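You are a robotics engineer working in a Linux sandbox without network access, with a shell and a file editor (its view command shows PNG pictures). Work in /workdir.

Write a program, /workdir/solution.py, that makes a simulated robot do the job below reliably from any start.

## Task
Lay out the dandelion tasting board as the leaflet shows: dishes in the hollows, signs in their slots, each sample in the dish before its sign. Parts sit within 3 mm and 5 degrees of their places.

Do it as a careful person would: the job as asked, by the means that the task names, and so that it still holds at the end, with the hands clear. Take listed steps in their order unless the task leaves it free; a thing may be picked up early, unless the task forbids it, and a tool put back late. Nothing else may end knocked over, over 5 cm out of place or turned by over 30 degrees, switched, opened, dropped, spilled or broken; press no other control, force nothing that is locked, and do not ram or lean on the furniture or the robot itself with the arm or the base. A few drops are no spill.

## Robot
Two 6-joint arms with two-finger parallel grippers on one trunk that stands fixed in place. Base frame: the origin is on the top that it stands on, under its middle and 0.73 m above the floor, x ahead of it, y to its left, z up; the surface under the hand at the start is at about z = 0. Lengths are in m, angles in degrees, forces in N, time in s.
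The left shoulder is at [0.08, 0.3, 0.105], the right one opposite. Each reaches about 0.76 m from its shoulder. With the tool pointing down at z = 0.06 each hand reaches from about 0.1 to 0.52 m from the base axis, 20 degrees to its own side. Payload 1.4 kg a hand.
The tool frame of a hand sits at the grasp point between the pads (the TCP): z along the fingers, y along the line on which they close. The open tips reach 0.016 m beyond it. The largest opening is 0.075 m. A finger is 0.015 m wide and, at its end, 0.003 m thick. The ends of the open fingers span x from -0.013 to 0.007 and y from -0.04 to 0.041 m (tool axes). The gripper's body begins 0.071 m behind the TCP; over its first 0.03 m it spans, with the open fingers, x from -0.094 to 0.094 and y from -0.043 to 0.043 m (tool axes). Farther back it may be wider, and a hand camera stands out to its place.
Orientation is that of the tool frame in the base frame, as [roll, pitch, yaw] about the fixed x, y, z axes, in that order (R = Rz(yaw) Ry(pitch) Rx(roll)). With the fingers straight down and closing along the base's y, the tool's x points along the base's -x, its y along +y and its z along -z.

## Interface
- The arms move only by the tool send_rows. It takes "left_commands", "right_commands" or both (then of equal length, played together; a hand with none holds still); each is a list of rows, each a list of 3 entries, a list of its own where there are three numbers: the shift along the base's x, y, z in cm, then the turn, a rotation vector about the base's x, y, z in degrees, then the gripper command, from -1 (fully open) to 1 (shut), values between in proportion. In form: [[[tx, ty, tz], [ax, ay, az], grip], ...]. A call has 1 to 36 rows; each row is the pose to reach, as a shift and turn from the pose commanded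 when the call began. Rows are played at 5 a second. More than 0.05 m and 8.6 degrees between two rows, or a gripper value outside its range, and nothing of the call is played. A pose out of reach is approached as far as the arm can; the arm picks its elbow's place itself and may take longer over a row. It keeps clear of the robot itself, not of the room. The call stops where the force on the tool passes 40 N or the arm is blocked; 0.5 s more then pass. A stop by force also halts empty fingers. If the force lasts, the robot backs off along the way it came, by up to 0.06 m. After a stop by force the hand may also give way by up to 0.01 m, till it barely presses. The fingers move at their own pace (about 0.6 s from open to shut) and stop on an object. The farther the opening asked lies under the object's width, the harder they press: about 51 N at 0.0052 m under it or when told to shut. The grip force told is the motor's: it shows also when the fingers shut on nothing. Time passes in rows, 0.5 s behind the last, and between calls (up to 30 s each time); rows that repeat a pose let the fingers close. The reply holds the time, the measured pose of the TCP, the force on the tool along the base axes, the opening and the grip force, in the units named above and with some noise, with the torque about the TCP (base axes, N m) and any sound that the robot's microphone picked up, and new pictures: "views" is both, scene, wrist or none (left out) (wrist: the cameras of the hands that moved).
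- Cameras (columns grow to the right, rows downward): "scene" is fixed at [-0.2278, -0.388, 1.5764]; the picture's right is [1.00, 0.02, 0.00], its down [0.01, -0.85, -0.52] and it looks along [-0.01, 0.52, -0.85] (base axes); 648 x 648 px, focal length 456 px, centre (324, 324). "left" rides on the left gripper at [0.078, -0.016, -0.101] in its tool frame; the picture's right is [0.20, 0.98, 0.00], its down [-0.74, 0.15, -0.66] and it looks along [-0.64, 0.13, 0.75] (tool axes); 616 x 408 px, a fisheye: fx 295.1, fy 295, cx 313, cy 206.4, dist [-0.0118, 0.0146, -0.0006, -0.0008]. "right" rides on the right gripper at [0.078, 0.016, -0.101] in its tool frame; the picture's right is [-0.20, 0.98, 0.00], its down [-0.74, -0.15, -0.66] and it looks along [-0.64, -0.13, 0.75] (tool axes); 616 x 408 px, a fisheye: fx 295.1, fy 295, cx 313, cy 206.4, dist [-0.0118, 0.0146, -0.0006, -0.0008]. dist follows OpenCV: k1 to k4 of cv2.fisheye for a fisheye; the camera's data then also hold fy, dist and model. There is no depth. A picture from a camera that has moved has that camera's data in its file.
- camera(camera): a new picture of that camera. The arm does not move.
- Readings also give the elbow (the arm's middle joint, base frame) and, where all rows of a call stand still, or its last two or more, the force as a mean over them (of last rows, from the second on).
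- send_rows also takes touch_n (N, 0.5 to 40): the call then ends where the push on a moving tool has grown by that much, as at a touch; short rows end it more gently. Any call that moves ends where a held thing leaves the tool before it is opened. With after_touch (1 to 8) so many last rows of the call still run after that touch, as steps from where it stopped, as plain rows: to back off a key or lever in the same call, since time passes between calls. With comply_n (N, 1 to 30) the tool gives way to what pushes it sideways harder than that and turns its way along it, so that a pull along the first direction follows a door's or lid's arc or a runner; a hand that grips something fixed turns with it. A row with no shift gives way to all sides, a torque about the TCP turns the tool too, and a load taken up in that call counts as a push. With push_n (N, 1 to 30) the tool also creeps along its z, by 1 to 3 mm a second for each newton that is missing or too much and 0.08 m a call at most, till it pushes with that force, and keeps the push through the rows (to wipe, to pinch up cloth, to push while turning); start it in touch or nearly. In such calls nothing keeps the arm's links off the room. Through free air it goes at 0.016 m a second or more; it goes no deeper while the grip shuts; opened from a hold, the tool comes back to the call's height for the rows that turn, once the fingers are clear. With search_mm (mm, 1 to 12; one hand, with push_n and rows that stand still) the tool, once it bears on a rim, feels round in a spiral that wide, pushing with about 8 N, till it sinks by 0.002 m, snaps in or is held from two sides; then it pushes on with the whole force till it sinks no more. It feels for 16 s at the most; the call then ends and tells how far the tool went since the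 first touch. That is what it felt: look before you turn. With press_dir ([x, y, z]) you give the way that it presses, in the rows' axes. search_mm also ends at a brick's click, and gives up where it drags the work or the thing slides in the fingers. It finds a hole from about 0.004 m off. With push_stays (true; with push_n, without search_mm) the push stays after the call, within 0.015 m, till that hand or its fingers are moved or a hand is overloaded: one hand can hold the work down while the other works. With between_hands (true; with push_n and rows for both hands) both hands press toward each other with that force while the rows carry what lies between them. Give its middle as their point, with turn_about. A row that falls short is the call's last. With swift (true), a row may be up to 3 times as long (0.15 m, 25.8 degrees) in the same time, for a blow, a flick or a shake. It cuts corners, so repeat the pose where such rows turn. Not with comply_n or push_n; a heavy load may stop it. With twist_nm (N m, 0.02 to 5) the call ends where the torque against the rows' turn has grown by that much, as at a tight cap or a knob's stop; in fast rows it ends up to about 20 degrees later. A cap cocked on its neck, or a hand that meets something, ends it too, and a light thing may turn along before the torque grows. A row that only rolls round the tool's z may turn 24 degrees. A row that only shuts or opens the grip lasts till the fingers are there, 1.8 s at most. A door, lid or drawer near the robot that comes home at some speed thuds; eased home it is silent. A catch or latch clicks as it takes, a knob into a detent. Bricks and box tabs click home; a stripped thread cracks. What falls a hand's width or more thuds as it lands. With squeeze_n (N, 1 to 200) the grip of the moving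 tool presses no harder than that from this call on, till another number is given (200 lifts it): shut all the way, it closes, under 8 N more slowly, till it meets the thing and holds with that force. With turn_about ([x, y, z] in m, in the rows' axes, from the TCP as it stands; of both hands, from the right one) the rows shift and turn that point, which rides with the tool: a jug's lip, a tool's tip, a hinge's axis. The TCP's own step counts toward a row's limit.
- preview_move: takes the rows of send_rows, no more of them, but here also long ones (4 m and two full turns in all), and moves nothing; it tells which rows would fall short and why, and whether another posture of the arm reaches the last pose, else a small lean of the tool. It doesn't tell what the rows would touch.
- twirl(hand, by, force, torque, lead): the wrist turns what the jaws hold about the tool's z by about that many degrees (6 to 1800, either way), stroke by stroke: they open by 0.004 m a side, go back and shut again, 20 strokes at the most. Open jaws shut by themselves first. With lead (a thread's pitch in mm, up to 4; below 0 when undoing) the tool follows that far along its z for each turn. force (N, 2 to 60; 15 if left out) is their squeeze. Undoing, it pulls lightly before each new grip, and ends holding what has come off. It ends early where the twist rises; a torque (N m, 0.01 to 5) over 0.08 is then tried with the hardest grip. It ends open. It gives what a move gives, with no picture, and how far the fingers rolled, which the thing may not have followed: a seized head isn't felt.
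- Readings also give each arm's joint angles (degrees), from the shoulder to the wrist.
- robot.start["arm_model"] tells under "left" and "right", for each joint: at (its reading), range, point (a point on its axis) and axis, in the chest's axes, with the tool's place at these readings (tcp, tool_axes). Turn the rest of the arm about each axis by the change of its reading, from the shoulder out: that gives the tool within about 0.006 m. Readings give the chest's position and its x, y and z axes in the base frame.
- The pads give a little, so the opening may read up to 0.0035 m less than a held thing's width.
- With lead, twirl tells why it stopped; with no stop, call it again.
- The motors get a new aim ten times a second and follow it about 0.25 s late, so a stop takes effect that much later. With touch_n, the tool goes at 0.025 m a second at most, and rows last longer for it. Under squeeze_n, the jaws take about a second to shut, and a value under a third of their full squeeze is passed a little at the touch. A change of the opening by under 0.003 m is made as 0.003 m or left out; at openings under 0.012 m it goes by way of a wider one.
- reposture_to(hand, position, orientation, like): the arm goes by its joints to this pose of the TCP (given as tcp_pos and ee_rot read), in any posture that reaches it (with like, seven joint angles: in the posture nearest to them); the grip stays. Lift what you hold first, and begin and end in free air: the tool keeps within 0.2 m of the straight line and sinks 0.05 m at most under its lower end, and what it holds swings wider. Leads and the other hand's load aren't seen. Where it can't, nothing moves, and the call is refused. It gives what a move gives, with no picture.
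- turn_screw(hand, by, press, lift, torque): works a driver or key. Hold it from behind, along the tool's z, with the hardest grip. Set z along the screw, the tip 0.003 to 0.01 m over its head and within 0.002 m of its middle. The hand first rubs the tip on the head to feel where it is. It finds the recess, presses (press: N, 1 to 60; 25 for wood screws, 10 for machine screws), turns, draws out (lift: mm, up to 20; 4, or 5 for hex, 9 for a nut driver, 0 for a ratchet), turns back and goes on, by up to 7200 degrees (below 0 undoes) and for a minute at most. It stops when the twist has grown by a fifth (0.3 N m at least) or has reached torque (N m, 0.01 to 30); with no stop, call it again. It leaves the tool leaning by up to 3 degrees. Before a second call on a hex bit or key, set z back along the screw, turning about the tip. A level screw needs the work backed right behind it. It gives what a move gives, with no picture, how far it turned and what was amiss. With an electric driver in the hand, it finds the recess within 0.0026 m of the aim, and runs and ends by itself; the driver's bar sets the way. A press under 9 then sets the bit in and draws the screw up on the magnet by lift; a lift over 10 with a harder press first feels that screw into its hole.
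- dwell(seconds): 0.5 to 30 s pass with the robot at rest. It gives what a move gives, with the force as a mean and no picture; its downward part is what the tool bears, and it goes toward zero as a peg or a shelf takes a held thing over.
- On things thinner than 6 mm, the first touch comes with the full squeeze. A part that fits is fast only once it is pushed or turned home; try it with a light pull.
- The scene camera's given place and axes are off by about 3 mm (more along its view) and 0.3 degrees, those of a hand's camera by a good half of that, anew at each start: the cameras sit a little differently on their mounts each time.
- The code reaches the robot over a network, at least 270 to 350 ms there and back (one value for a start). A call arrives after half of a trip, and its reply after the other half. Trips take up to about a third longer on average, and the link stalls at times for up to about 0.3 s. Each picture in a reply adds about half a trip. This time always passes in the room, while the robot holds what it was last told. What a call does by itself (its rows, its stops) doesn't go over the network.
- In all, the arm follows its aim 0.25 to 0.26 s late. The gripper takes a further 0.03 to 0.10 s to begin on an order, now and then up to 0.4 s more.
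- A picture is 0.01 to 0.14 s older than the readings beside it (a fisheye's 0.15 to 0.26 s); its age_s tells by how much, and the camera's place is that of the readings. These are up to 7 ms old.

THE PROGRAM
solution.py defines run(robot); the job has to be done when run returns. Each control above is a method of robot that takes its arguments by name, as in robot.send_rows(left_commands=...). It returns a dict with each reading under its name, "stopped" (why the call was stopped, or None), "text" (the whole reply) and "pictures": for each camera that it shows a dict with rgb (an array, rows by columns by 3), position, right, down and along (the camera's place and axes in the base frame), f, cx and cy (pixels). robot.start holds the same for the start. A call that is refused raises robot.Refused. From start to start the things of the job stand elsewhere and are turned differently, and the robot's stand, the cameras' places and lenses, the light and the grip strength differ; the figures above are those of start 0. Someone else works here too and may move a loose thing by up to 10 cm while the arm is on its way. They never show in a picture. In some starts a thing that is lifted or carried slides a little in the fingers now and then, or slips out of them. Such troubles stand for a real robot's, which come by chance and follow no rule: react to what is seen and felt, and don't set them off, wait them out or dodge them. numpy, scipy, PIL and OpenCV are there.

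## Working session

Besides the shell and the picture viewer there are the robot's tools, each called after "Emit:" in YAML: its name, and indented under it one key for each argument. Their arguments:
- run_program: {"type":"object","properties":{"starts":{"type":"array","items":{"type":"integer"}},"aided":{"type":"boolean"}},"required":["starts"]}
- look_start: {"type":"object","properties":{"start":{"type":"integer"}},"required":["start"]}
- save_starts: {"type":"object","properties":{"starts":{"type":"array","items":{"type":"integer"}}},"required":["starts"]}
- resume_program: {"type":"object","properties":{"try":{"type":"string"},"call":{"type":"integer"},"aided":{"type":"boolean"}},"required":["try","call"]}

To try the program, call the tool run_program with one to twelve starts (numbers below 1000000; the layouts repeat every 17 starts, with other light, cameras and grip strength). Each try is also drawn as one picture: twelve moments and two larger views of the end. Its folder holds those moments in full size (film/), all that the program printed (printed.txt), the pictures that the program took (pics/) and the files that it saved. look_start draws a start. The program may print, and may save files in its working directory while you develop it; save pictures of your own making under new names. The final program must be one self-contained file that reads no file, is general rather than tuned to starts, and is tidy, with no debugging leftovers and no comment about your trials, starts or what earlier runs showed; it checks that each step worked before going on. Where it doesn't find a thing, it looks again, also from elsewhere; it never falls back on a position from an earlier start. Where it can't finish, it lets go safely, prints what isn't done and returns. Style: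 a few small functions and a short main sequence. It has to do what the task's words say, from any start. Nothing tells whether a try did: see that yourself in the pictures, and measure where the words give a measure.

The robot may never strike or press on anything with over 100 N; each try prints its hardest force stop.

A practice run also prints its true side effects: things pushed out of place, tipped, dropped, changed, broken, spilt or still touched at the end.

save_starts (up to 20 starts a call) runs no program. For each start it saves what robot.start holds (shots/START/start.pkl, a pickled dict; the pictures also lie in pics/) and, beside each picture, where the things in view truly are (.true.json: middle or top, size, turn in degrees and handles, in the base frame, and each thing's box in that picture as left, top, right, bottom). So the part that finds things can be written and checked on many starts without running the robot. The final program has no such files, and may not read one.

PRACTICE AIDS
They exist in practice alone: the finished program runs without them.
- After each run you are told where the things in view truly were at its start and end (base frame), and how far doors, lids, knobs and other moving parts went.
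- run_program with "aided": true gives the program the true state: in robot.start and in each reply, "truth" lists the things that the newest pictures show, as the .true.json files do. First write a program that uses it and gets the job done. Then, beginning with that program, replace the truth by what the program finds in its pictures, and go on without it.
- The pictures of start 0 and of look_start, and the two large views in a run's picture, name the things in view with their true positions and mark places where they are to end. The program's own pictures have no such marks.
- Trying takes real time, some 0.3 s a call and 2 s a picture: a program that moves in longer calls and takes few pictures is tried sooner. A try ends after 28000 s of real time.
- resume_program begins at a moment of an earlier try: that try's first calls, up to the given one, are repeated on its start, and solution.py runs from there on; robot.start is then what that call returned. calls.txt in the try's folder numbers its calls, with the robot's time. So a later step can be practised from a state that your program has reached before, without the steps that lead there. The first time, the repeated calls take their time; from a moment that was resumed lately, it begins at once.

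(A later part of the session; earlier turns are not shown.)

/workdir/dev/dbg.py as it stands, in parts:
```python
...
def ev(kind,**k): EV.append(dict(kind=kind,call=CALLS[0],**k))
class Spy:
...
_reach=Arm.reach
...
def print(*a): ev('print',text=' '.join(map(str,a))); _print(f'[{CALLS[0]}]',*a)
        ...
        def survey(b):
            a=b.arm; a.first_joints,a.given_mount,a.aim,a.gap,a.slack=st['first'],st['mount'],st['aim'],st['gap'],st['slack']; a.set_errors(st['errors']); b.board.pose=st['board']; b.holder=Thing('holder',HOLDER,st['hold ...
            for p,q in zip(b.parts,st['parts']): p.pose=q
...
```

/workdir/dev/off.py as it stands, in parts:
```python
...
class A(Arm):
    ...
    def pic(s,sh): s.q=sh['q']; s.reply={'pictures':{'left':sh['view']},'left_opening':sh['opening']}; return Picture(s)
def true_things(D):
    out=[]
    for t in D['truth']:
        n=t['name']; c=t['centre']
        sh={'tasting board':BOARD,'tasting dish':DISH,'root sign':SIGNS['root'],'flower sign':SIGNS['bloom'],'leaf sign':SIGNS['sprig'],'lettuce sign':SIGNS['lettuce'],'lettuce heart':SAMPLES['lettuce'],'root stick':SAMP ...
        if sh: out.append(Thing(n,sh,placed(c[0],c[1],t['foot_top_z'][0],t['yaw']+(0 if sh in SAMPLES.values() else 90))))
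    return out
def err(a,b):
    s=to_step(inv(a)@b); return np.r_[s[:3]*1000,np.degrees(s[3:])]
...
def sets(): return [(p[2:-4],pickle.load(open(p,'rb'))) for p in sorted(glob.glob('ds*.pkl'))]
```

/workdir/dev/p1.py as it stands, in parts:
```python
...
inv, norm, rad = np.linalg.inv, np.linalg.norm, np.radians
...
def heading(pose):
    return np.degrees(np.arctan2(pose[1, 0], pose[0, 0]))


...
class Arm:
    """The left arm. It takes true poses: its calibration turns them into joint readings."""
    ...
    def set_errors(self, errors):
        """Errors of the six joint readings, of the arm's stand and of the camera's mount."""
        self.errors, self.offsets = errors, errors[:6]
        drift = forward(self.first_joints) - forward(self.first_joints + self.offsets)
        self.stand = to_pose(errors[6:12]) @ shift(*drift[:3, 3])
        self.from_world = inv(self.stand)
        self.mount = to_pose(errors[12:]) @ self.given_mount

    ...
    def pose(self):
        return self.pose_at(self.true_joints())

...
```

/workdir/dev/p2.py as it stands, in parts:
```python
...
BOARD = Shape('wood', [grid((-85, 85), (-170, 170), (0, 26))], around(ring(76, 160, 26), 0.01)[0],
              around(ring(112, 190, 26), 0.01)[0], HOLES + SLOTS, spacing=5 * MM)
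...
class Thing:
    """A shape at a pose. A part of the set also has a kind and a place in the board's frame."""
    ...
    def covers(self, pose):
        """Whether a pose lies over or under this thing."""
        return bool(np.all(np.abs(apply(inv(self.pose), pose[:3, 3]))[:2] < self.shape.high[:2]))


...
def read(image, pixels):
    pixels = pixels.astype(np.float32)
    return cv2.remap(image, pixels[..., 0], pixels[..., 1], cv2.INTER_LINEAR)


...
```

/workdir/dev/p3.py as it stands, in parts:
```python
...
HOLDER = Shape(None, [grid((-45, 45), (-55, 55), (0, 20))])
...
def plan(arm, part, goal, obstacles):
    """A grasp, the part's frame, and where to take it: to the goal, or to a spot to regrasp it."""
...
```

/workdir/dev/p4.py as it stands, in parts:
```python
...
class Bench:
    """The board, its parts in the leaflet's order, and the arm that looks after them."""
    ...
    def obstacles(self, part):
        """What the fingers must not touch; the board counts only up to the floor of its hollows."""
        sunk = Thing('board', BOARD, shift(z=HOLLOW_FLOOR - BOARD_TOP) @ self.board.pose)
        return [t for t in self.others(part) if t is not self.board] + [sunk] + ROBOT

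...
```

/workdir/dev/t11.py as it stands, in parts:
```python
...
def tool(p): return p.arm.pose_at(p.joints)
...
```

```bash
cd /workdir/dev; cat p4.py
```

```text
# ---------------------------------------------------------------- finding things

FINGERS = Shape('grey', [finger(side, WIDEST, FINGER[k:k + 2]) for side in (-1, 1) for k in (0, 1)],
                spacing=1.5 * MM)
MIDDLE, EVERYWHERE = (0.3, 0.3), 0.52


def overviews(arm, twist=0, tilt=6):
    """Tool poses that show the whole table, at a height at which nothing is in the way."""
    azimuths = np.arange(68, -80, -28) + twist
    near = [placed(*BASE[:2], 0, a) @ shift(0.16, 0, 0.13) @ pointing() for a in azimuths]
    far = [placed(*BASE[:2], 0, a) @ shift(0.3 + 0.005 * tilt, 0, 0.16) @ pointing(tilt) for a in azimuths[::-1]]
    return [view if arm.reaches(view) else above(arm, shift(z=-0.04) @ view, 0.04) for view in near + far]


def mount_error(arm, pictures):
    """How far the camera sits off its given place, told by where the open fingers show."""
    shifts = []
    for picture in map(copy.copy, pictures):
        picture.free = np.float32(np.indices(picture.free.shape)[0] < 262)
        tool = arm.pose_at(picture.joints)
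        shifts.append(to_step(inv(tool) @ fit(picture, FINGERS, tool, (3, 3, 3, 0.05, 0.05, 0.05)).pose)[:3])
    return -np.median(shifts, axis=0)


def adjust(arm, sightings, board, mount):
    """Choose the arm's errors and the board's pose so that all sightings of the board agree."""
    spread = np.r_[rad([0.3, 0.8, 0.8, 3, 2.5, 2.5]), 0.002, 0.002, 0.005, rad([0.2, 0.7, 0.1]),
                   [0.4 * MM] * 3, rad([0.15] * 3), 0.05, 0.05, 0.2]
    usual = np.r_[np.zeros(12), mount, np.zeros(6)]
    jitter = np.diag(np.r_[[0.5 * MM] * 3, rad([0.12] * 3)]**2)
    terms = [(picture, inv(inv(picture.camera()) @ seen.pose),
              np.linalg.cholesky(inv(inv(seen.information / 2) + jitter)).T) for picture, seen in sightings]

    def board_for(scaled):
        values = usual + spread * scaled
        arm.set_errors(values[:18])
        return board @ shift(*values[18:20]) @ turn(2, values[20])

    def misses(scaled):
        pose = board_for(scaled)
        return np.r_[scaled, np.ravel([weight @ to_step(seen @ inv(picture.camera()) @ pose)
                                       for picture, seen, weight in terms])]

    return board_for(least_squares(misses, np.zeros(21), loss='soft_l1', max_nfev=30).x)


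def calibrate(arm, pictures):
    """Find the board and learn from it how the arm's readings err. Gives the board's pose."""
    def sightings(guesses, spread, reaches):
        fits = [(picture, fit(picture, BOARD, pose, spread, (), reaches)) for picture, pose in guesses]
        return [(picture, seen) for picture, seen in fits if seen.support > 0.8 and seen.count > 200]

    mount = mount_error(arm, pictures[:5])
    rough = search(pictures, BOARD, 0, MIDDLE, EVERYWHERE)[0][1]
    guesses = [(picture, search([picture], BOARD, 0, rough[:2, 3], 0.05)[0][1]) for picture in pictures]
    seen = sightings(guesses, (15, 15, 10, 4, 4, 5), (18, 14, 10, 8, 5, 3, 2))
    if len(seen) < 2:
        raise Trouble('the board is not to be seen')
    board = adjust(arm, seen, rough, mount)
    for y, z, yaw, tilt in ((-0.05, 0.13, 80, 8), (0, 0.12, 40, 0), (0, 0.14, 0, 25), (0, 0.12, -40, 0),
                            (0.05, 0.13, -80, 8)):
        view = board @ placed(-0.07, y, z, yaw) @ pointing(tilt)
        if arm.reaches(view):
            pictures = pictures + [arm.swing(view)]
    return adjust(arm, sightings([(p, board) for p in pictures], (8, 8, 6, 2, 2, 3), (12, 8, 5, 3, 2)), board, mount)


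def nearest(pictures, pose):
    """The two pictures that show a place from closest by."""
    def distance(picture):
        local = apply(inv(picture.camera()) @ pose, grid((-25, 25), (-25, 25), [25]))
        return norm(local[0]) / (read(picture.free, picture.pixels(local)[None]).mean() + 0.01)
    return sorted(pictures, key=distance)[:2]


def view_of(arm, pose):
    """A tool pose from which a place shows just beyond the fingertips."""
    offset = pose[:2, 3] - BASE[:2]
    facing = placed(*BASE[:2], 0, np.degrees(np.arctan2(offset[1], offset[0])))
    views = [facing @ shift(np.clip(norm(offset) - 0.02, 0.13, 0.44), 0, 0.115) @ pointing(tilt)
             for tilt in range(0, 40, 4)]
    return next(filter(arm.reaches, views), views[-1])


class Bench:
    """The board, its parts in the leaflet's order, and the arm that looks after them."""

    def __init__(self, arm):
        self.arm, self.load, self.held = arm, None, None
        self.board, self.holder = Thing('board', BOARD), Thing('holder', HOLDER)
        self.dishes = [Thing(f'dish for the {name}', DISH, None, KINDS['dish'], shift(HOLLOW_X, y, HOLLOW_FLOOR))
                       for name, y in ROWS.items()]
        self.signs = [Thing(f'{name} sign', SIGNS[name], None, KINDS['sign'], shift(SLOT_X, y, SLOT_FLOOR))
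                      for name, y in ROWS.items()]
        self.samples = [Thing(name, shape, None, KINDS[name], shift(HOLLOW_X, ROWS[name], DISH_FLOOR))
                        for name, shape in SAMPLES.items()]
        self.parts = self.dishes + self.signs + self.samples

    def others(self, thing):
        return [t for t in self.parts + [self.board, self.holder] if t is not thing and t.pose is not None]

    def obstacles(self, part):
        """What the fingers must not touch; the board counts only up to the floor of its hollows."""
        sunk = Thing('board', BOARD, shift(z=HOLLOW_FLOOR - BOARD_TOP) @ self.board.pose)
        return [t for t in self.others(part) if t is not self.board] + [sunk] + ROBOT

    def dish_under(self, part, pose):
        dishes = [dish for dish in self.dishes if dish.pose is not None and dish.covers(pose)]
        return dishes[0] if dishes and part in self.samples else None

    def go(self, goal):
        """Travel to a tool pose and take a picture there."""
        leaflet = Thing('leaflet', LEAFLET, self.board.pose)
        load = apply(self.held, self.load.shape.corners) if self.load else np.zeros((0, 3))
        return travel(self.arm, goal, self.others(self.load) + [leaflet] + ROBOT, load)

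    def follow(self, base, pose):
        """Give the board or the holder a new pose; what stands on it goes along."""
        for part in self.parts:
            if part is not self.load and part.pose is not None and base.covers(part.pose):
                part.pose = pose @ inv(base.pose) @ part.pose
        base.pose = pose

    def survey(self):
        pictures = [self.arm.swing(view) for view in overviews(self.arm)]
        self.board.pose = calibrate(self.arm, pictures)
        for part in self.parts:
            part.pose = next(iter(self.candidates(part, pictures, MIDDLE, EVERYWHERE)), None)
        for sign in self.signs:
            if sign.pose is None:
                self.find(sign)
        poses = np.array([sign.pose for sign in self.signs])
        self.holder.pose = level(poses.mean(0))
        self.signs.sort(key=lambda sign: apply(inv(self.holder.pose), sign.pose[:3, 3])[0])

    def sweep(self, twist):
        """Look over the whole table again, also for a board that has been moved."""
        self.arm.gap = WIDEST
        pictures = [self.go(view) for view in overviews(self.arm, twist, 16)]
        rough = search(pictures, BOARD, 0, self.board.pose[:2, 3], 0.13)[0][1]
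        seen = max((fit(picture, BOARD, rough, (15, 15, 1, 0.3, 0.3, 5), (), (18, 12, 8, 5, 3, 2))
                    for picture in pictures), key=lambda seen: seen.count)
        if seen.support > 0.5:
            self.follow(self.board, level(seen.pose))
        return pictures

    def sight_board(self, picture):
        """The board's pose as it appears from here, which takes up what the calibration misses."""
        seen = fit(picture, BOARD, self.board.pose, (4, 4, 1, 0.3, 0.3, 1), self.others(self.board), (8, 5, 3, 2))
        if seen.support < 0.55:
            raise Trouble('the board is no longer where it was')
        self.follow(self.board, level(seen.pose))
        return seen.pose

    def sight_place(self, part, picture):
        """A part's place as it appears from here; that of a sample goes by its dish as well."""
        place = self.sight_board(picture) @ part.place
        dish = self.dish_under(part, place)
        if dish is None:
            return place
        seen = fit(picture, DISH, place @ shift(z=HOLLOW_FLOOR - DISH_FLOOR), (2, 2, 1, 0.5, 0.5, 1),
                   self.others(dish), (8, 5, 3, 2))
        if seen.support < 0.55:
            raise Trouble(f'the {dish.name} is no longer in its hollow')
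        return between(place, seen.pose @ shift(z=DISH_FLOOR - HOLLOW_FLOOR), 0.5)

    def candidates(self, part, pictures, centre, radius):
        """Poses that the part may have, the likeliest first."""
        found = []
        for height, on_board in ((part.kind.rest, False), (part.place[2, 3], True)):
            if not on_board or norm(self.board.pose[:2, 3] - centre) < radius + 0.19:
                found += [(score, pose) for score, pose in search(pictures, part.shape, height, centre, radius, 6)
                          if score > (0.17 if part.shape is DISH else 0.45) and self.board.covers(pose) == on_board]
        twins = [t.pose for t in self.others(part) if t.shape is part.shape]
        rated = []
        for score, pose in found:
            if all(norm((pose - twin)[:2, 3]) > 0.035 for twin in twins):
                best = max((self.match(part, picture, pose) for picture in nearest(pictures, pose)),
                           key=lambda seen: seen.support)
                rated.append((score + best.support, best))
        return [seen.pose for _, seen in sorted(rated, key=lambda r: -r[0]) if seen.support > 0.6]

    def match(self, part, picture, pose):
        """Fit a part near a rough pose; a long sample is tried both ways round and is greener at its tip."""
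        def rating(seen):
            ends = apply(inv(picture.camera()) @ seen.pose, grid((-35, -32, 32, 35), [0], [11]))
            blue = read(picture.tint, picture.pixels(ends)[None])[0, :, 1]
            return seen.support + 0.5 * (blue[:2].mean() - blue[2:].mean())

        ways = (0, 180) if part in self.samples and part.kind.period == 360 else (0,)
        starts = [pose @ turn(2, rad(way)) @ shift(-part.shape.bulk) for way in ways]
        return max((self.refit(part, picture, start, (16, 12, 8, 5, 3, 2)) for start in starts), key=rating)

    def refit(self, part, picture, pose, reaches=(12, 8, 5, 3, 2)):
        """Fit a resting part; the outline of a sample tells too little about its height."""
        spread = (8, 8, 0.5, 0.5, 0.5, 10) if part in self.samples else (8, 8, 2, 1.5, 1.5, 10)
        return fit(picture, part.shape, pose, spread, self.others(part), reaches)

    def spot(self, part, picture, guess):
        """The part's pose if this picture shows it near the guess."""
        seen = self.refit(part, picture, guess)
        if seen.support > 0.8:
            return seen.pose
        return next(iter(self.candidates(part, [picture], guess[:2, 3], 0.07)), None)

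    def find(self, part):
        """Look for a part where it was last seen, else all over the table. Gives the picture."""
        before = part.pose
        guesses = [] if before is None else [before]
        for twist in (0, 12, None):
            for guess in guesses[:3]:
                self.arm.gap = WIDEST
                picture = self.go(view_of(self.arm, guess))
                pose = self.spot(part, picture, guess)
                if pose is not None:
                    if self.in_holder(part, before) and abs(pose[2, 3] - before[2, 3]) < 5 * MM:
                        self.follow(self.holder, level(pose @ inv(before) @ self.holder.pose))
                    part.pose = pose
                    return picture
            part.pose = None
            if twist is not None:
                guesses = self.candidates(part, self.sweep(twist), MIDDLE, EVERYWHERE)
        raise Trouble(f'the {part.name} is not to be seen')

    def in_holder(self, part, pose):
        known = pose is not None and self.holder.pose is not None
        return part in self.signs and known and pose[2, 2] > 0.95 and self.holder.covers(pose)

    def in_place(self, part, picture):
        """Whether the picture, which shows the part, shows it in its place."""
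        if not self.board.covers(part.pose):
            return False
        pose, middle = part.pose, shift(z=part.shape.high[2] / 2)
        place = self.sight_place(part, picture)
        part.pose = pose
        offset = (pose @ middle - place @ middle)[:3, 3] / MM
        angle = min(apart(place @ turn(2, rad(a)), pose)[1] for a in range(0, 360, part.kind.period))
        if part in self.samples:
            return norm(offset[:2]) < 2.6 and (angle < 4.5 or part.name == 'bloom')
        return norm(offset[:2]) < 3.5 and abs(offset[2]) < 2.5 and angle < 7
```

```bash
cd /workdir/dev; cat p5.py; echo ------; cat dbg.py; echo ------; cat ev.py; echo -----; cat off.py; echo ----; cat t14.py
```

```text
# ---------------------------------------------------------------- moving things

NUDGES = [(0, 0), (1.5, 0), (-1.5, 0), (0, 1.5), (0, -1.5), (3, 0), (-3, 0)]  # mm, to feel for a hole


def grasp_frame(bench, part):
    """The frame to grasp a part by: in a dish the fingers have room only along its walls."""
    dish = bench.dish_under(part, part.pose)
    if dish is None or part.name == 'bloom':
        return part.pose
    local = inv(dish.pose) @ part.pose
    return dish.pose @ placed(local[0, 3], 0, local[2, 3] + 2.5 * MM, 180 * round(heading(local) / 180))


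def take_hold(bench, part, grasp):
    """Close in on a part, looking again on the way down, and grip it."""
    arm, guess = bench.arm, part.pose

    def look_again(picture):
        seen = bench.refit(part, picture, guess)
        if seen.support < 0.55:
            raise Trouble(f'the {part.name} is no longer where it was')
        part.pose = seen.pose
        return grasp_frame(bench, part) @ grasp.tool

    arm.gap = grasp.gap
    tool = look_again(bench.go(above(arm, grasp_frame(bench, part) @ grasp.tool, 0.06)))
    tool = look_again(arm.settle(shift(z=CLEAR) @ tool, 1))
    for learn in (0.6, 0.3, 0):
        tool = look_again(arm.settle(tool, learn))
        if apart(arm.pose(), tool)[0] < 2 * MM:
            break
    arm.grip(0, part.kind.squeeze)
    bench.load, bench.held = part, inv(arm.pose()) @ part.pose
    if not holds(bench):
        raise Trouble(f'the {part.name} is not between the fingers')
    if part in bench.samples:
        bench.held = inv(arm.pose()) @ bench.refit(part, arm.look(), part.pose).pose


def holds(bench):
    width = bench.load.kind.width if bench.load else np.inf
    return 0.6 * width < bench.arm.opening() < width + 6 * MM and bench.arm.reply['left_grip_force'] > 1.5


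def sight_load(bench, picture):
    """The pose of the held part in the tool's frame, for it may slide in the fingers."""
    part, tool = bench.load, bench.arm.pose()
    if not holds(bench):
        raise Trouble(f'the {part.name} has left the fingers')

    def slid(down, pitch):
        held = shift(z=0.01 + down) @ turn(1, rad(pitch)) @ shift(z=-0.01) @ bench.held
        return fit(picture, part.shape, tool @ held, (2.5, 1.5, 2.5, 1, 4, 1.5), bench.others(part),
                   pivot=apply(inv(held), (0, 0, 0.01)))

    seen = slid(0, 0)
    if seen.support < 0.75:
        best = max((slid(down, pitch) for down in (0, 5 * MM) for pitch in (-30, -15, 0, 15, 30)),
                   key=lambda other: other.support)
        if best.support > seen.support + 0.1:
            seen, bench.held = best, inv(tool) @ best.pose
    if seen.support < 0.45:
        raise Trouble(f'the {part.name} has shifted in the fingers')
    part.pose = seen.pose
    return inv(tool) @ seen.pose


def rise(arm, height):
    start = arm.pose_at(arm.aim)
    arm.play(arm.line_to(shift(z=CLEAR) @ start, 0.012))
    arm.slide(above(arm, start, height), 0.02)


def carry_to(bench, goal):
    """Lift the held part and lower it to a goal, steering by what the camera sees."""
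    arm, part = bench.arm, bench.load
    spin = inv(bench.board.pose @ part.place) @ goal
    on_board, guided = bench.board.covers(goal), part not in bench.samples

    def aim(picture):
        held = sight_load(bench, picture)
        tool = (bench.sight_place(part, picture) @ spin if on_board else goal) @ inv(held)
        if not arm.reaches(tool):
            raise Trouble(f'the {part.name} cannot be put down as it is held')
        return tool

    def hover(tool, height, offset):
        for learn in (0.6, 0.5, 0.4, 0.4):
            tool = aim(arm.settle(offset @ shift(z=height) @ tool, learn))
            if norm((arm.pose() - offset @ tool)[:2, 3]) < 0.9 * MM:
                break
        return tool

    rise(arm, 0.08 if part in bench.signs else 0.065)
    tool = aim(bench.go(above(arm, goal @ inv(bench.held), 0.07 if part in bench.signs else 0.05)))
    tool = aim(arm.settle(shift(z=part.kind.depth + 0.01) @ tool, 1))
    if not on_board:
        arm.settle(tool, 0)
    elif not guided:
        tool = hover(tool, part.kind.depth + 3 * MM, np.eye(4))
        hover(tool, (4 if part.name == 'lettuce' else 1) * MM, np.eye(4))
    else:
        for nudge in NUDGES:
            offset = shift(*MM * np.array(nudge))
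            tool = hover(tool, part.kind.depth + 3 * MM, offset)
            arm.settle(offset @ shift(z=-2 * MM) @ tool, 0)
            if (arm.pose() - tool)[2, 3] < 0.45 * part.kind.depth:
                return
        raise Trouble(f'the {part.name} does not go in')


def let_go(bench):
    """Open the fingers a little and rise; where a dish's walls stop them, try again higher up."""
    arm, part = bench.arm, bench.load
    tight = part and bench.dish_under(part, part.pose)
    for _ in range(4 if part else 0):
        gap = min(arm.opening() + (3 if tight else 6) * MM, WIDEST)
        arm.grip(gap)
        if not tight or arm.opening() > gap - 0.6 * MM:
            break
        arm.grip(0, part.kind.squeeze)
        arm.settle(shift(z=2.5 * MM) @ arm.pose_at(arm.aim), 0)
    bench.load = None
    rise(arm, 0.065)


def draw_holder(bench):
    """If some sign is hard to reach, draw the holder a little closer by its nearest sign."""
    arm, holder, kind = bench.arm, bench.holder, KINDS['sign']
    signs = [sign for sign in bench.signs if bench.in_holder(sign, sign.pose)]
    grasps = dict(enumerate(grasps_of(kind)))
    easy = {key: grasp for key, grasp in grasps.items() if grasp.cost < 15}
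    if all(usable(arm, kind, sign.pose, easy, []) for sign in signs):
        return

    def stretch(change, sign):
        tool = shift(z=CLEAR) @ change @ sign.pose @ grasps[0].tool
        return norm(tool[:3, 3] - tool[:3, :3] @ HAND - BASE)

    def is_free(change):
        ways = [between(holder.pose, change @ holder.pose, share) for share in (0.5, 1)]
        rest = [thing for thing in bench.others(holder) if thing not in signs]
        return clearance(np.vstack([apply(way, footprint(HOLDER)) for way in ways]), rest) > 8 * MM

    changes = [holder.pose @ placed(x, y, 0, yaw) @ inv(holder.pose) for yaw in range(-20, 21, 5)
               for x, y, _ in grid(range(-36, 37, 6), range(-36, 37, 6), [0]) if np.hypot(x, y) < 0.037]
    changes.sort(key=lambda change: max(stretch(change, sign) for sign in signs))
    change = next(filter(is_free, changes), np.eye(4))
    sign = min(signs, key=lambda sign: stretch(np.eye(4), sign))
    bench.find(sign)
    picks = usable(arm, kind, sign.pose, grasps, bench.obstacles(sign))
    if not picks:
        raise Trouble('the signs are out of reach')
    take_hold(bench, sign, grasps[cheapest(picks, picks)[1]])
    start = arm.pose()
    for _ in range(2):
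        arm.settle(change @ start, 0, 0.004)
    bench.follow(holder, level(arm.pose() @ inv(start) @ holder.pose))
    sign.pose = arm.pose() @ bench.held
    arm.settle(level(arm.pose() @ inv(start)) @ start, 0)
    let_go(bench)


def attempt(bench, part):
    """Look at a part, and unless it is in its place take it there or nearer. Tells if it was."""
    if bench.in_place(part, bench.find(part)):
        return True
    pose, part.pose = part.pose, grasp_frame(bench, part)
    grasp, frame, goal = plan(bench.arm, part, bench.board.pose @ part.place, bench.obstacles(part))
    part.pose = pose @ inv(part.pose) @ frame
    take_hold(bench, part, grasp)
    carry_to(bench, goal)
    let_go(bench)
    return False


def lay(bench, part):
    """Bring one part to its place, until a look shows it there."""
    for _ in range(6):
        try:
            if attempt(bench, part):
                return True
        except Trouble as trouble:
            print(trouble)
            if bench.load:
                bench.load.pose = level(bench.arm.pose() @ bench.held, part.kind.rest)
            let_go(bench)
    return False


def run(robot):
    bench = Bench(Arm(robot))
    bench.survey()
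    for part in bench.dishes + bench.signs + bench.samples:
        if part is bench.signs[0]:
            draw_holder(bench)
        if not lay(bench, part):
            print('not done:', part.name)
------


# ================= development harness (not part of the final program)
import pickle, sys, time, traceback
EV=[]; CALLS=[0]; TR={}; SH={id(BOARD):'board',id(DISH):'dish',id(FINGERS):'fingers',**{id(v):k+' sign' for k,v in SIGNS.items()},**{id(v):k for k,v in SAMPLES.items()}}
TN={'tasting board':'board','tasting dish':'dish','root sign':'root sign','flower sign':'bloom sign','leaf sign':'sprig sign','lettuce sign':'lettuce sign','lettuce heart':'lettuce','root stick':'root','dandelion leaf sprig':'sprig','dandelion bloom':'bloom'}
def ev(kind,**k): EV.append(dict(kind=kind,call=CALLS[0],**k))
class Spy:
    def __init__(s,r): s.r=r; s.start=r.start; s.Refused=r.Refused
    def __getattr__(s,n):
        def call(**k):
            r=getattr(s.r,n)(**k); CALLS[0]+=1
            ev('call',reply={a:b for a,b in r.items() if a!='pictures'},n=len(k.get('left_commands',())),who=[f.name for f in traceback.extract_stack(limit=7)[:-1]])
            return r
        return call
_pi=Picture.__init__
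def _pinit(s,arm):
    _pi(s,arm); s.id=CALLS[0]; ev('pic',view={**s.view,'rgb':cv2.imencode('.png',s.view['rgb'])[1]},q=s.joints,opening=arm.opening(),truth=arm.reply.get('truth'))
Picture.__init__=_pinit
_fit=fit
def fit(picture,shape,pose,spread,others=(),*a,**k):
    f=_fit(picture,shape,pose,spread,others,*a,**k)
    ev('fit',pic=picture.id,shape=SH.get(id(shape)),start=pose,pose=f.pose,support=f.support,count=f.count,spread=spread,args=a,kw=k,others=[(SH.get(id(o.shape),o.name),o.pose) for o in others],who=sys._getframe(1).f_code.co_name)
    return f
_reach=Arm.reach
def _r(s,goal,*a,**k):
    c=CALLS[0]; out=_reach(s,goal,*a,**k); ev('reach',miss=(s.pose()-goal)[:3,3],calls=CALLS[0]-c,goal=goal); return out
Arm.reach=_r
_print=print
def print(*a): ev('print',text=' '.join(map(str,a))); _print(f'[{CALLS[0]}]',*a)
BENCH=[]; _bi=Bench.__init__
def _binit(s,arm): _bi(s,arm); BENCH.append(s)
Bench.__init__=_binit
def snapshot(b): return dict(errors=b.arm.errors,first=b.arm.first_joints,mount=b.arm.given_mount,board=b.board.pose,holder=b.holder and b.holder.pose,parts=[p.pose for p in b.parts],aim=b.arm.aim,gap=b.arm.gap,slack=b.arm.slack)
_lay=lay
def lay(b,part,*a):
    ev('lay',name=part.name,state=snapshot(b))
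    if ONLY and not ONLY(b,part): return True
    return _lay(b,part,*a)
def report(truth):
    T=[(TN[t['name']],t) for t in truth if t['name'] in TN]; b=[t for n,t in T if n=='board'][0]; B=placed(*b['centre'][:2],0,b['yaw']+90); o=[]
    for n,t in sorted(T,key=lambda a:(a[0]!='dish','sign' not in a[0],a[1]['centre'][1])):
        if n=='board': continue
        p=apply(inv(B),t['centre'])*1000; y=min(ROWS.values(),key=lambda y:abs(y*1000-p[1])) if n=='dish' else ROWS[n.split()[0]]
        a=t['yaw']-b['yaw']-(90 if n in SAMPLES else 0); per=180 if n=='dish' else 360
        d=p[:2]-[1000*(SLOT_X if 'sign' in n else HOLLOW_X),y*1000]
        o.append(f"{n[:3]}{'S' if 'sign' in n else ''}"+('--' if norm(d)>60 else f"({d[0]:.1f},{d[1]:.1f},z{t['foot_top_z'][0]*1000:.0f},{(a+per/2)%per-per/2:.0f}d,t{t['tilt']})"))
    _print(' '.join(o))
ONLY=None; RESUME=None
_run=run
def run(robot):
    spy=Spy(robot); t0=time.process_time()
    if RESUME:
        old=pickle.load(open(f'/workdir/runs/{RESUME[0]}/ev.pkl','rb'))['ev']; st=[e for e in old if e['kind']=='lay' and e['call']==RESUME[1]][0]['state']; CALLS[0]=RESUME[1]
        def survey(b):
            a=b.arm; a.first_joints,a.given_mount,a.aim,a.gap,a.slack=st['first'],st['mount'],st['aim'],st['gap'],st['slack']; a.set_errors(st['errors']); b.board.pose=st['board']; b.holder=Thing('holder',HOLDER,st['holder'])
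            for p,q in zip(b.parts,st['parts']): p.pose=q
        Bench.survey=survey
    try: _run(spy)
    except Exception: _print(traceback.format_exc()[-900:])
    r=robot.send_rows(right_commands=[[[0,0,0],[0,0,0],-1]],views='both')
    for e in EV:
        for t in e.get('truth') or ():
            if t['name']!='tasting dish': TR[t['name']]=t
    if 'truth' in r:
        names={t['name'] for t in r['truth']}; report(list(r['truth'])+[t for n,t in TR.items() if n not in names])
    pickle.dump(dict(ev=EV,state=snapshot(BENCH[0]),end=r.get('truth')),open('ev.pkl','wb'))
    _print('calls',CALLS[0],'pics',sum(e['kind']=='pic' for e in EV),'cpu %.0f'%(time.process_time()-t0))
------
exec(open('/workdir/dev/off.py').read())
SHP={'board':BOARD,'dish':DISH,'fingers':FINGERS,**{k+' sign':v for k,v in SIGNS.items()},**SAMPLES}
TN={'tasting board':'board','tasting dish':'dish','root sign':'root sign','flower sign':'bloom sign','leaf sign':'sprig sign','lettuce sign':'lettuce sign','lettuce heart':'lettuce','root stick':'root','dandelion leaf sprig':'sprig','dandelion bloom':'bloom'}
class Run:
    def __init__(s,name):
        name=sorted(glob.glob(f'/workdir/runs/{name}*'),key=len)[0]; s.name=name
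        s.D=pickle.load(open(name+'/ev.pkl','rb')); s.ev=s.D['ev']; s.a=A(s.D['state']); s.pics={e['call']:e for e in s.ev if e['kind']=='pic'}
    def pic(s,c):
        e=s.pics[c]; p=s.a.pic(dict(q=e['q'],opening=e['opening'],view={**e['view'],'rgb':cv2.imdecode(e['view']['rgb'],1)})); p.id=c; return p
    def truth(s,c,shape,near):
        T=[t for t in s.pics[c]['truth'] or () if TN.get(t['name'])==shape]
        return min(T,key=lambda t:norm(np.array(t['centre'][:2])-near[:2,3]),default=None)
    def log(s,lo=0,hi=9999,calls=False):
        for e in s.ev:
            if not lo<=e['call']<=hi: continue
            k=e['kind']
            if k=='lay': print(e['call'],'LAY',e['name'])
            if k=='print': print(e['call'],'PRINT',e['text'])
            if k=='reach': print(e['call'],'  reach',e['calls'],e['miss']*1000,'goal',e['goal'][:3,3]*1000,'tilt %.0f'%np.degrees(np.arccos(-e['goal'][2,2])))
            if k=='call' and (calls or e['reply']['stopped'] or 'heard' in e['reply']['text'] or 'grip' in e['who']):
                r=e['reply']; print(e['call'],'   call',e['n'],'/'.join(e['who'][-4:-1]),np.array(r['left_tcp_pos'])*1000,'F',r['left_wrist_force'],'op',r['left_opening'],r['left_grip_force'],r['stopped'] or '')
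            if k=='fit' and e['who'] not in ('<listcomp>','<genexpr>','mount_error'):
                t=s.truth(e['pic'],e['shape'],e['pose']); x=''
                if t:
                    c=apply(e['pose'],(0,0,SHP[e['shape']].high[2]/2)); x='err %s %.1f tilt %s/%.1f'%((c-t['centre'])*1000,(heading(e['pose'])-t['yaw']-(0 if e['shape'] in SAMPLES else 90)+90)%180-90,t.get('tilt'),np.degrees(np.arccos(min(1,e['pose'][2,2]))))
                print(e['call'],'  fit',e['who'],e['shape'],'s%.2f n%d'%(e['support'],e['count']),'moved',err(e['start'],e['pose']).round(1),x)
    def show(s,calls,sc=1,crop=None,n=3):
        ims=[]
        for c in calls:
            p=s.pic(c); F=[e for e in s.ev if e['kind']=='fit' and e['pic']==c and e['shape']!='fingers']
            im=overlay(p,[(SHP[e['shape']],e['pose'],(255,0,255) if e['shape']!='board' else (0,255,255)) for e in F],sc,None)
            if crop: x,y,w,h=[int(v*sc) for v in crop]; im=im[y:y+h,x:x+w].copy()
            cv2.putText(im,str(c),(3,14),0,.5,(255,255,0),1); ims.append(im)
        sheet(ims,n)
if __name__=='__main__' and len(sys.argv)>1:
    R=Run(sys.argv[1]); R.log(*[int(v) for v in sys.argv[2:]])
-----
import pickle,glob,time,sys,os
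os.chdir('/workdir/dev')
for f in ('p1.py','p2.py','p3.py','p4.py','p5.py'):
    if os.path.exists(f): exec(compile(open(f).read(),f,'exec'))
np.set_printoptions(precision=2,suppress=True,linewidth=200)
class A(Arm):
    def __init__(s,D,cal=True): s.first_joints=D['first']; s.given_mount=D['mount']; s.set_errors(D['errors'] if cal else np.zeros(18))
    def true_joints(s): return s.q
    def pic(s,sh): s.q=sh['q']; s.reply={'pictures':{'left':sh['view']},'left_opening':sh['opening']}; return Picture(s)
def true_things(D):
    out=[]
    for t in D['truth']:
        n=t['name']; c=t['centre']
        sh={'tasting board':BOARD,'tasting dish':DISH,'root sign':SIGNS['root'],'flower sign':SIGNS['bloom'],'leaf sign':SIGNS['sprig'],'lettuce sign':SIGNS['lettuce'],'lettuce heart':SAMPLES['lettuce'],'root stick':SAMPLES['root'],'dandelion leaf sprig':SAMPLES['sprig'],'dandelion bloom':SAMPLES['bloom']}.get(n)
        if sh: out.append(Thing(n,sh,placed(c[0],c[1],t['foot_top_z'][0],t['yaw']+(0 if sh in SAMPLES.values() else 90))))
    return out
def err(a,b):
    s=to_step(inv(a)@b); return np.r_[s[:3]*1000,np.degrees(s[3:])]
def overlay(pic,items,sc=2,crop=None,mask=False):
    im=pic.view['rgb'].copy()
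    if mask: im[pic.free==0]//=2
    im=cv2.resize(im,None,fx=sc,fy=sc,interpolation=cv2.INTER_CUBIC); cam=pic.camera(); U=[]
    for sh,T,col in items:
        P=np.vstack([m[:,:3] for m,_ in sh.marks(apply(inv(T),cam[:3,3]))])
        u=(pic.pixels(apply(inv(cam)@T,P))+.5)*sc-.5; U.append(u)
        for p in u: cv2.circle(im,tuple(int(v) for v in p.round()),1,col,-1)
    if crop:
        c=(U[0].min(0)+U[0].max(0))/2; return cv2.getRectSubPix(im,crop,tuple(float(v) for v in c))
    return im
def sheet(ims,n,name='m.png'):
    ims=list(ims)+[np.zeros_like(ims[0])]*(-len(ims)%n)
    cv2.imwrite(name,np.vstack([np.hstack(ims[k:k+n]) for k in range(0,len(ims),n)])[:,:,::-1])
def sets(): return [(p[2:-4],pickle.load(open(p,'rb'))) for p in sorted(glob.glob('ds*.pkl'))]
----
exec(open('/workdir/dev/off.py').read())
import builtins
for name,D in sets():
    t0=time.time(); a=A(D,False); P=[a.pic(s) for s in D['shots'] if s['tag'] in('in','out')]; cal=[s for s in D['shots'] if s['tag']=='cal']
    a.swing=lambda *g:None; a.look=lambda:a.pic(cal.pop(0) if len(cal)>1 else cal[0]); sweep=lambda arm:P
    b=Bench(a); b.survey(); T=true_things(D); W=[t for t in T if t.shape is BOARD][0].pose@inv(b.board.pose); o=[]
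    for p in b.parts:
        if p.pose is None: o.append('MISSING'); continue
        e=min((err(t.pose,W@p.pose) for t in T if t.shape is p.shape),key=lambda e:norm(e[:2])); o.append(f'{norm(e[:3]):.0f}/{(e[5]+p.kind.period/2)%p.kind.period-p.kind.period/2:.0f}')
    print(name,np.degrees(a.errors-D['errors'])[3:6],err(np.eye(4),W)[:3],' '.join(o),f'{time.time()-t0:.0f}s'); t0=time.time()
    b.signs.sort(key=lambda sign: apply(inv(b.holder.pose), sign.pose[:3, 3])[0]); o=[]
    for p in b.dishes+b.signs+b.samples:
        if p.pose is None: continue
        for k in range(3):
            try: g,fr,goal,final=plan(a,p,b.board.pose@p.place,b.obstacles(p))
            except Trouble as e: o.append(p.name+' FAIL'); p.pose=b.board.pose@p.place; break
            o.append(f"{p.name[:1]}{np.degrees(np.arctan2(g.tool[0,2],-g.tool[2,2])):.0f}c{g.cost:.0f}"+('' if final else f'>({goal[0,3]:.2f},{goal[1,3]:.2f},{heading(goal):.0f})')); p.pose=goal
            if final: break
    print('    ',' '.join(o),f'{time.time()-t0:.0f}s')
```

```bash
cd /workdir; ls runs | tail -20; d=$(ls -d runs/011* | head -1); ls $d; ls $d/pics | head; ls $d/pics | wc -l; head -20 $d/calls.txt; cat $d/pics/$(ls $d/pics | grep json | sed -n 5p) | head -50; df -h /workdir; du -sh runs
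```

```text
004_start1
005_start1
005_start3
006_start13
007_start6
008_start0
009_start11
009_start12
009_start15
009_start2
009_start20
009_start5
009_start8
009_start9
010_start0
011_start0
011_start1
011_start15
011_start3
012_start3
calls.txt
ev.pkl
film
film.png
pics
printed.txt
solution.py
000_left.json
000_left.png
000_right.json
000_right.png
000_scene.json
000_scene.png
003_left.json
003_left.png
005_left.json
005_left.png
422
1 5.3 s send_rows
2 6.5 s send_rows
3 9.1 s send_rows
4 10.3 s send_rows
5 12.9 s send_rows
6 14.1 s send_rows
7 16.7 s send_rows
8 17.9 s send_rows
9 20.5 s send_rows
10 21.7 s send_rows
11 24.3 s send_rows
12 25.5 s send_rows
13 28.5 s send_rows
14 29.7 s send_rows
15 32.4 s send_rows
16 33.6 s send_rows
17 36.4 s send_rows
18 37.6 s send_rows
19 40.4 s send_rows
20 41.7 s send_rows
{"position": [0.1337, 0.3411, 0.2303], "right": [-0.7834, 0.6215, -0.0006], "down": [0.4681, 0.5906, 0.6573], "along": [0.4089, 0.5147, -0.7536], "f": 295.1, "cx": 313.0, "cy": 206.4, "fy": 295.0, "dist": [-0.0118, 0.0146, -0.0006, -0.0008], "model": "fisheye", "age_s": 0.188}Filesystem      Size  Used Avail Use% Mounted on
/dev/vda        252G  3.3G   78G   4% /
1.4G	runs
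```

```bash
cd /workdir/dev; python3 - <<'E'
s=open('dbg.py').read()
s=s.replace("view={**s.view,'rgb':cv2.imencode('.png',s.view['rgb'])[1]}","view={**s.view,'rgb':None},n=CALLS[0]-(RESUME[1] if RESUME else 0)")
s=s.replace("""_reach=Arm.reach
def _r(s,goal,*a,**k):
    c=CALLS[0]; out=_reach(s,goal,*a,**k); ev('reach',miss=(s.pose()-goal)[:3,3],calls=CALLS[0]-c,goal=goal); return out
Arm.reach=_r
""","""_reach=Arm.settle
def _r(s,goal,*a,**k):
    out=_reach(s,goal,*a,**k); ev('reach',miss=(s.pose()-goal)[:3,3],goal=goal,who=sys._getframe(1).f_code.co_name,sag=s.sag); return out
Arm.settle=_r
""")
s=s.replace("def snapshot(b): return dict(errors=b.arm.errors,first=b.arm.first_joints,mount=b.arm.given_mount,board=b.board.pose,holder=b.holder and b.holder.pose,parts=[p.pose for p in b.parts],aim=b.arm.aim,gap=b.arm.gap,slack=b.arm.slack)",
"def snapshot(b): return dict(errors=b.arm.errors,first=b.arm.first_joints,mount=b.arm.given_mount,board=b.board.pose,holder=b.holder.pose,parts=[p.pose for p in b.parts],signs=[p.name for p in b.signs],arm={k:getattr(b.arm,k) for k in ('aim','sent','sag','gap','slack','squeeze')})")
s=s.replace("a=b.arm; a.first_joints,a.given_mount,a.aim,a.gap,a.slack=st['first'],st['mount'],st['aim'],st['gap'],st['slack']; a.set_errors(st['errors']); b.board.pose=st['board']; b.holder=Thing('holder',HOLDER,st['holder'])",
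"a=b.arm; a.first_joints,a.given_mount=st['first'],st['mount']; a.__dict__.update(st['arm']); a.set_errors(st['errors']); b.board.pose=st['board']; b.holder.pose=st['holder']; b.signs.sort(key=lambda s:st['signs'].index(s.name))")
s=s.replace("ev('call',reply={a:b for a,b in r.items() if a!='pictures'}","ev('call',reply={a:b for a,b in r.items() if a not in('pictures','truth')}")
open('dbg.py','w').write(s)
s=open('ev.py').read()
s=s.replace("'rgb':cv2.imdecode(e['view']['rgb'],1)}","'rgb':cv2.imdecode(e['view']['rgb'],1) if e['view']['rgb'] is not None else cv2.imread(f\"{s.name}/pics/{e['n']+1:03d}_left.png\")[:,:,::-1].copy()}")
s=s.replace("print(e['call'],'  reach',e['calls'],","print(e['call'],'  settle',e.get('who'),")
open('ev.py','w').write(s)
E
cat > t14.py <<'E'
exec(open('/workdir/dev/off.py').read())
for name,D in sets():
    if len(sys.argv)>1 and name not in sys.argv[1:]: continue
    t0=time.time(); a=A(D,False); P=[a.pic(s) for s in D['shots'] if s['tag'] in('in','out')]; cal=[a.pic(s) for s in D['shots'] if s['tag']=='cal']
    Q=P+cal; n=len(P); overviews=lambda arm,*k:range(n)
    a.swing=lambda *g:Q.pop(0) if len(Q)>1 else Q[0]
    b=Bench(a); b.survey(); T=true_things(D); W=[t for t in T if t.shape is BOARD][0].pose@inv(b.board.pose); o=[]
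    for p in b.parts:
        if p.pose is None: o.append('MISSING'); continue
        e=min((err(t.pose,W@p.pose) for t in T if t.shape is p.shape),key=lambda e:norm(e[:2])); o.append(f'{norm(e[:3]):.0f}/{(e[5]+p.kind.period/2)%p.kind.period-p.kind.period/2:.0f}')
    print(name,np.degrees(a.errors-D['errors'])[3:6],err(np.eye(4),W)[:3],' '.join(o),f'{time.time()-t0:.0f}s'); t0=time.time(); o=[]
    for p in b.dishes+b.signs+b.samples:
        if p.pose is None: continue
        for k in range(3):
            try: g,fr,goal=plan(a,p,b.board.pose@p.place,b.obstacles(p))
            except Trouble as e: o.append(p.name+' FAIL'); p.pose=b.board.pose@p.place; break
            final=b.board.covers(goal)
            o.append(f"{p.name[:1]}{np.degrees(np.arctan2(g.tool[0,2],-g.tool[2,2])):.0f}c{g.cost:.0f}"+('' if final else f'>({goal[0,3]:.2f},{goal[1,3]:.2f},{heading(goal):.0f})')); p.pose=goal
            if final: break
    print('    ',' '.join(o),f'{time.time()-t0:.0f}s')
E
time python3 t14.py
```

```text
0 [0.75 0.04 0.03] [-0.75  1.26  0.  ] 2/0 2/-1 2/-0 2/0 2/-0 3/2 0/1 0/1 3/1 2/1 2/0 2/-8 43s
     d0c0 d0c0 d10c10 d20c30 l20c0 r20c0 b26c6 s20c0 s-0c1>(0.23,0.41,132) s0c1 l0c1 r0c1 b0c0 1s
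11 [0.68 0.11 0.06] [ 4.97 -3.87  0.  ] 2/-0 2/0 3/-0 3/0 1/1 3/3 2/2 3/3 2/-1 1/0 1/-0 1/-4 42s
     d0c0 d0c0 d10c10 d44c44>(0.32,0.62,50) d0c0 l20c0 r20c0 b26c6 s20c0 s-0c1>(0.21,0.47,-52) s0c1 l0c1 r0c1 b0c0 3s
12 [ 0.55 -0.02  0.02] [ -1.71 -13.38   0.  ] 3/-0 3/0 1/-0 2/-0 1/2 3/2 3/11 2/1 2/1 1/1 1/1 1/-2 42s
     d0c0 d0c0 d0c0 d0c0 lettuce sign FAIL r43c23 bloom sign FAIL sprig sign FAIL s0c1 l0c1 r-0c1>(0.19,0.19,20) r0c1 b0c0 1s
15 [ 0.41  0.02 -0.  ] [1.58 0.63 0.  ] 3/-0 3/-0 3/-0 3/0 1/2 2/3 2/0 2/2 0/0 2/-0 2/0 2/-3 43s
     d0c0 d0c0 d20c20 d37c42>(0.32,0.62,50) d0c0 r20c0 l20c0 b26c6 s20c0 s0c1 l0c1 r0c1 b0c0 2s
2 [0.54 0.02 0.05] [ 1.72 -1.59  0.  ] 0/0 2/0 2/0 2/-1 3/-0 1/7 2/6 2/3 1/2 1/-0 1/1 1/4 44s
     d0c0 d0c0 d0c0 d0c0 l32c12 r26c6 b48c28 s38c18 s0c1 l0c1 r0c1 b0c0 1s
20 [ 0.57  0.02 -0.01] [ 3.24 -1.76  0.  ] 3/0 3/-0 4/-0 3/0 1/-0 2/4 1/-2 1/2 1/0 1/-0 1/0 1/2 43s
     d0c0 d0c0 d0c0 d20c20 r20c0 l20c0 b20c0 s20c0 s-8c9 l0c1 r0c1 b0c0 1s
5 [ 0.76  0.04 -0.  ] [ 2.41 -1.72  0.  ] 1/-1 3/-1 2/-0 3/-1 2/-5 1/-4 2/-0 1/-4 2/-2 3/-1 2/-0 2/-4 41s
     d0c0 d0c0 d0c5 d0c36 r20c0 l20c0 s20c0 b20c0 s8c9>(0.15,0.45,140) s0c1 l0c1 r0c1 b0c0 1s
8 [ 0.52 -0.08 -0.03] [-1.79  4.8   0.  ] 1/0 1/-0 1/0 5/0 3/6 2/6 2/2 3/8 2/0 3/-0 0/0 2/-3 41s
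     d0c0 d0c0 d0c0 d0c0 l43c23 r26c6 b48c28 s38c18 sprig FAIL l0c1 r-0c1>(0.20,0.08,43) r0c1 b0c0 1s
9 [0.48 0.08 0.08] [ 4.77 -2.33  0.  ] 2/0 2/0 2/-0 3/-0 3/2 3/5 3/3 4/2 2/0 0/-0 2/-0 0/2 43s
     d0c0 d0c0 d10c10 d20c20 lettuce sign FAIL r20c0 bloom sign FAIL s32c12 s-0c1>(0.21,0.43,-60) s0c1 l0c1 r0c1 b0c0 1s
real	6m35.108s
user	6m38.189s
sys	0m5.363s
```

```bash
cd /workdir/dev; cat lay.py; python3 lay.py | cut -c1-330
```

```text
import json,pickle,glob,numpy as np
def truth(s):
    out={}
    for cam in ('scene','left','right'):
        for t in json.load(open(f'/workdir/shots/{s}/pics/000_{cam}.true.json'))['things']:
            out[(t['name'],tuple(t['centre']))]=t
    return list(out.values())
if __name__=='__main__':
  for s in range(17):
    T=truth(s); f=lambda t:f"({t['centre'][0]*100:.0f},{t['centre'][1]*100:.0f},{((t['yaw']+(0 if any(k in t['name'] for k in ('heart','stick','sprig','bloom')) else 90)+180)%360-180):.0f})"
    g=lambda k:' '.join(f(t) for t in T if k in t['name'])
    print(s,'B',g('board'),'D',g('dish'),'S',g('root sign'),'let',g('heart'),'spr',g('sprig'),'blo',g('bloom'),'root',g('stick'))
0 B (41,31,9) D (25,55,-7) (22,64,-15) (46,56,7) (46,67,11) S (44,6,3) let (20,12,19) spr (23,43,-89) blo (31,8,-68) root (22,25,72)
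1 B (43,31,4) D (28,55,-1) (25,65,-4) (41,55,19) (55,60,5) S (43,8,-9) let (33,2,-19) spr (26,37,-108) blo (24,12,-116) root (28,21,95)
2 B (42,21,-1) D (19,44,-25) (29,56,10) (40,44,-7) (44,55,-34) S (45,-3,-10) let (17,2,33) spr (27,28,-107) blo (27,7,-85) root (21,16,69)
3 B (36,37,-4) D (23,60,-6) (17,70,32) (40,60,0) (43,68,10) S (37,11,16) let (26,3,-35) spr (18,39,-57) blo (13,16,-86) root (20,23,82)
4 B (39,37,-4) D (20,56,-13) (28,68,-33) (45,60,-9) (43,72,-2) S (39,9,-8) let (22,8,-4) spr (24,46,-77) blo (23,16,-114) root (22,31,113)
5 B (36,36,-2) D (19,60,-6) (20,70,10) (39,59,8) (40,69,-33) S (45,12,-22) let (34,5,-1) spr (16,42,-117) blo (34,11,-88) root (23,34,89)
6 B (40,33,-5) D (22,56,-3) (25,65,17) (45,55,2) (42,65,-12) S (39,8,11) let (16,6,-6) spr (23,39,-55) blo (25,13,-113) root (22,24,101)
7 B (39,33,1) D (22,53,-18) (24,66,6) (43,55,-3) (40,67,2) S (41,8,25) let (21,6,-6) spr (21,36,-55) blo (29,5,-64) root (25,18,101)
8 B (34,17,-2) D (25,40,4) (20,51,-15) (37,40,-3) (35,51,8) S (44,-5,-5) let (15,-12,-42) spr (14,22,-88) blo (29,-7,-93) root (20,6,86)
9 B (41,31,-4) D (26,54,0) (25,64,-34) (46,53,6) (43,63,-4) S (43,3,33) let  spr (24,42,-105) blo (36,3,-111) root (25,29,51)
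10 B (39,37,-4) D (29,61,0) (30,69,-15) (42,59,3) (47,71,20) S (40,8,-2) let (18,13,-36) spr (23,45,-55) blo (31,8,-102) root (23,32,90)
11 B (40,36,-2) D (31,60,8) (30,71,-38) (43,59,-2) (55,67,4) S (41,9,25) let (24,4,-12) spr (24,46,-120) blo (18,16,-73) root (25,25,88)
12 B (38,22,-1) D (19,43,37) (30,53,7) (42,44,0) (45,52,-7) S (47,-6,20) let (16,4,19) spr (25,28,-94) blo (28,-0,-57) root (21,16,103)
13 B (43,32,0) D (20,53,-26) (27,63,6) (43,55,12) (52,63,4) S (40,10,-12) let (24,3,-8) spr (30,46,-93) blo (23,20,-99) root (29,22,73)
14 B (39,36,1) D (23,60,21) (30,70,-10) (51,61,-1) (38,62,-8) S (39,9,5) let  spr (24,46,-85) blo (30,11,-129) root (23,34,114)
15 B (39,38,0) D (18,56,6) (29,66,-16) (46,61,7) (52,71,32) S (41,8,20) let (29,4,26) spr (19,42,-52) blo (28,12,-122) root (26,32,83)
16 B (40,32,-3) D (28,55,7) (28,66,-4) (48,55,5) (47,66,-5) S (39,10,0) let  spr (24,41,-79) blo (32,9,-106) root (24,28,72)
```

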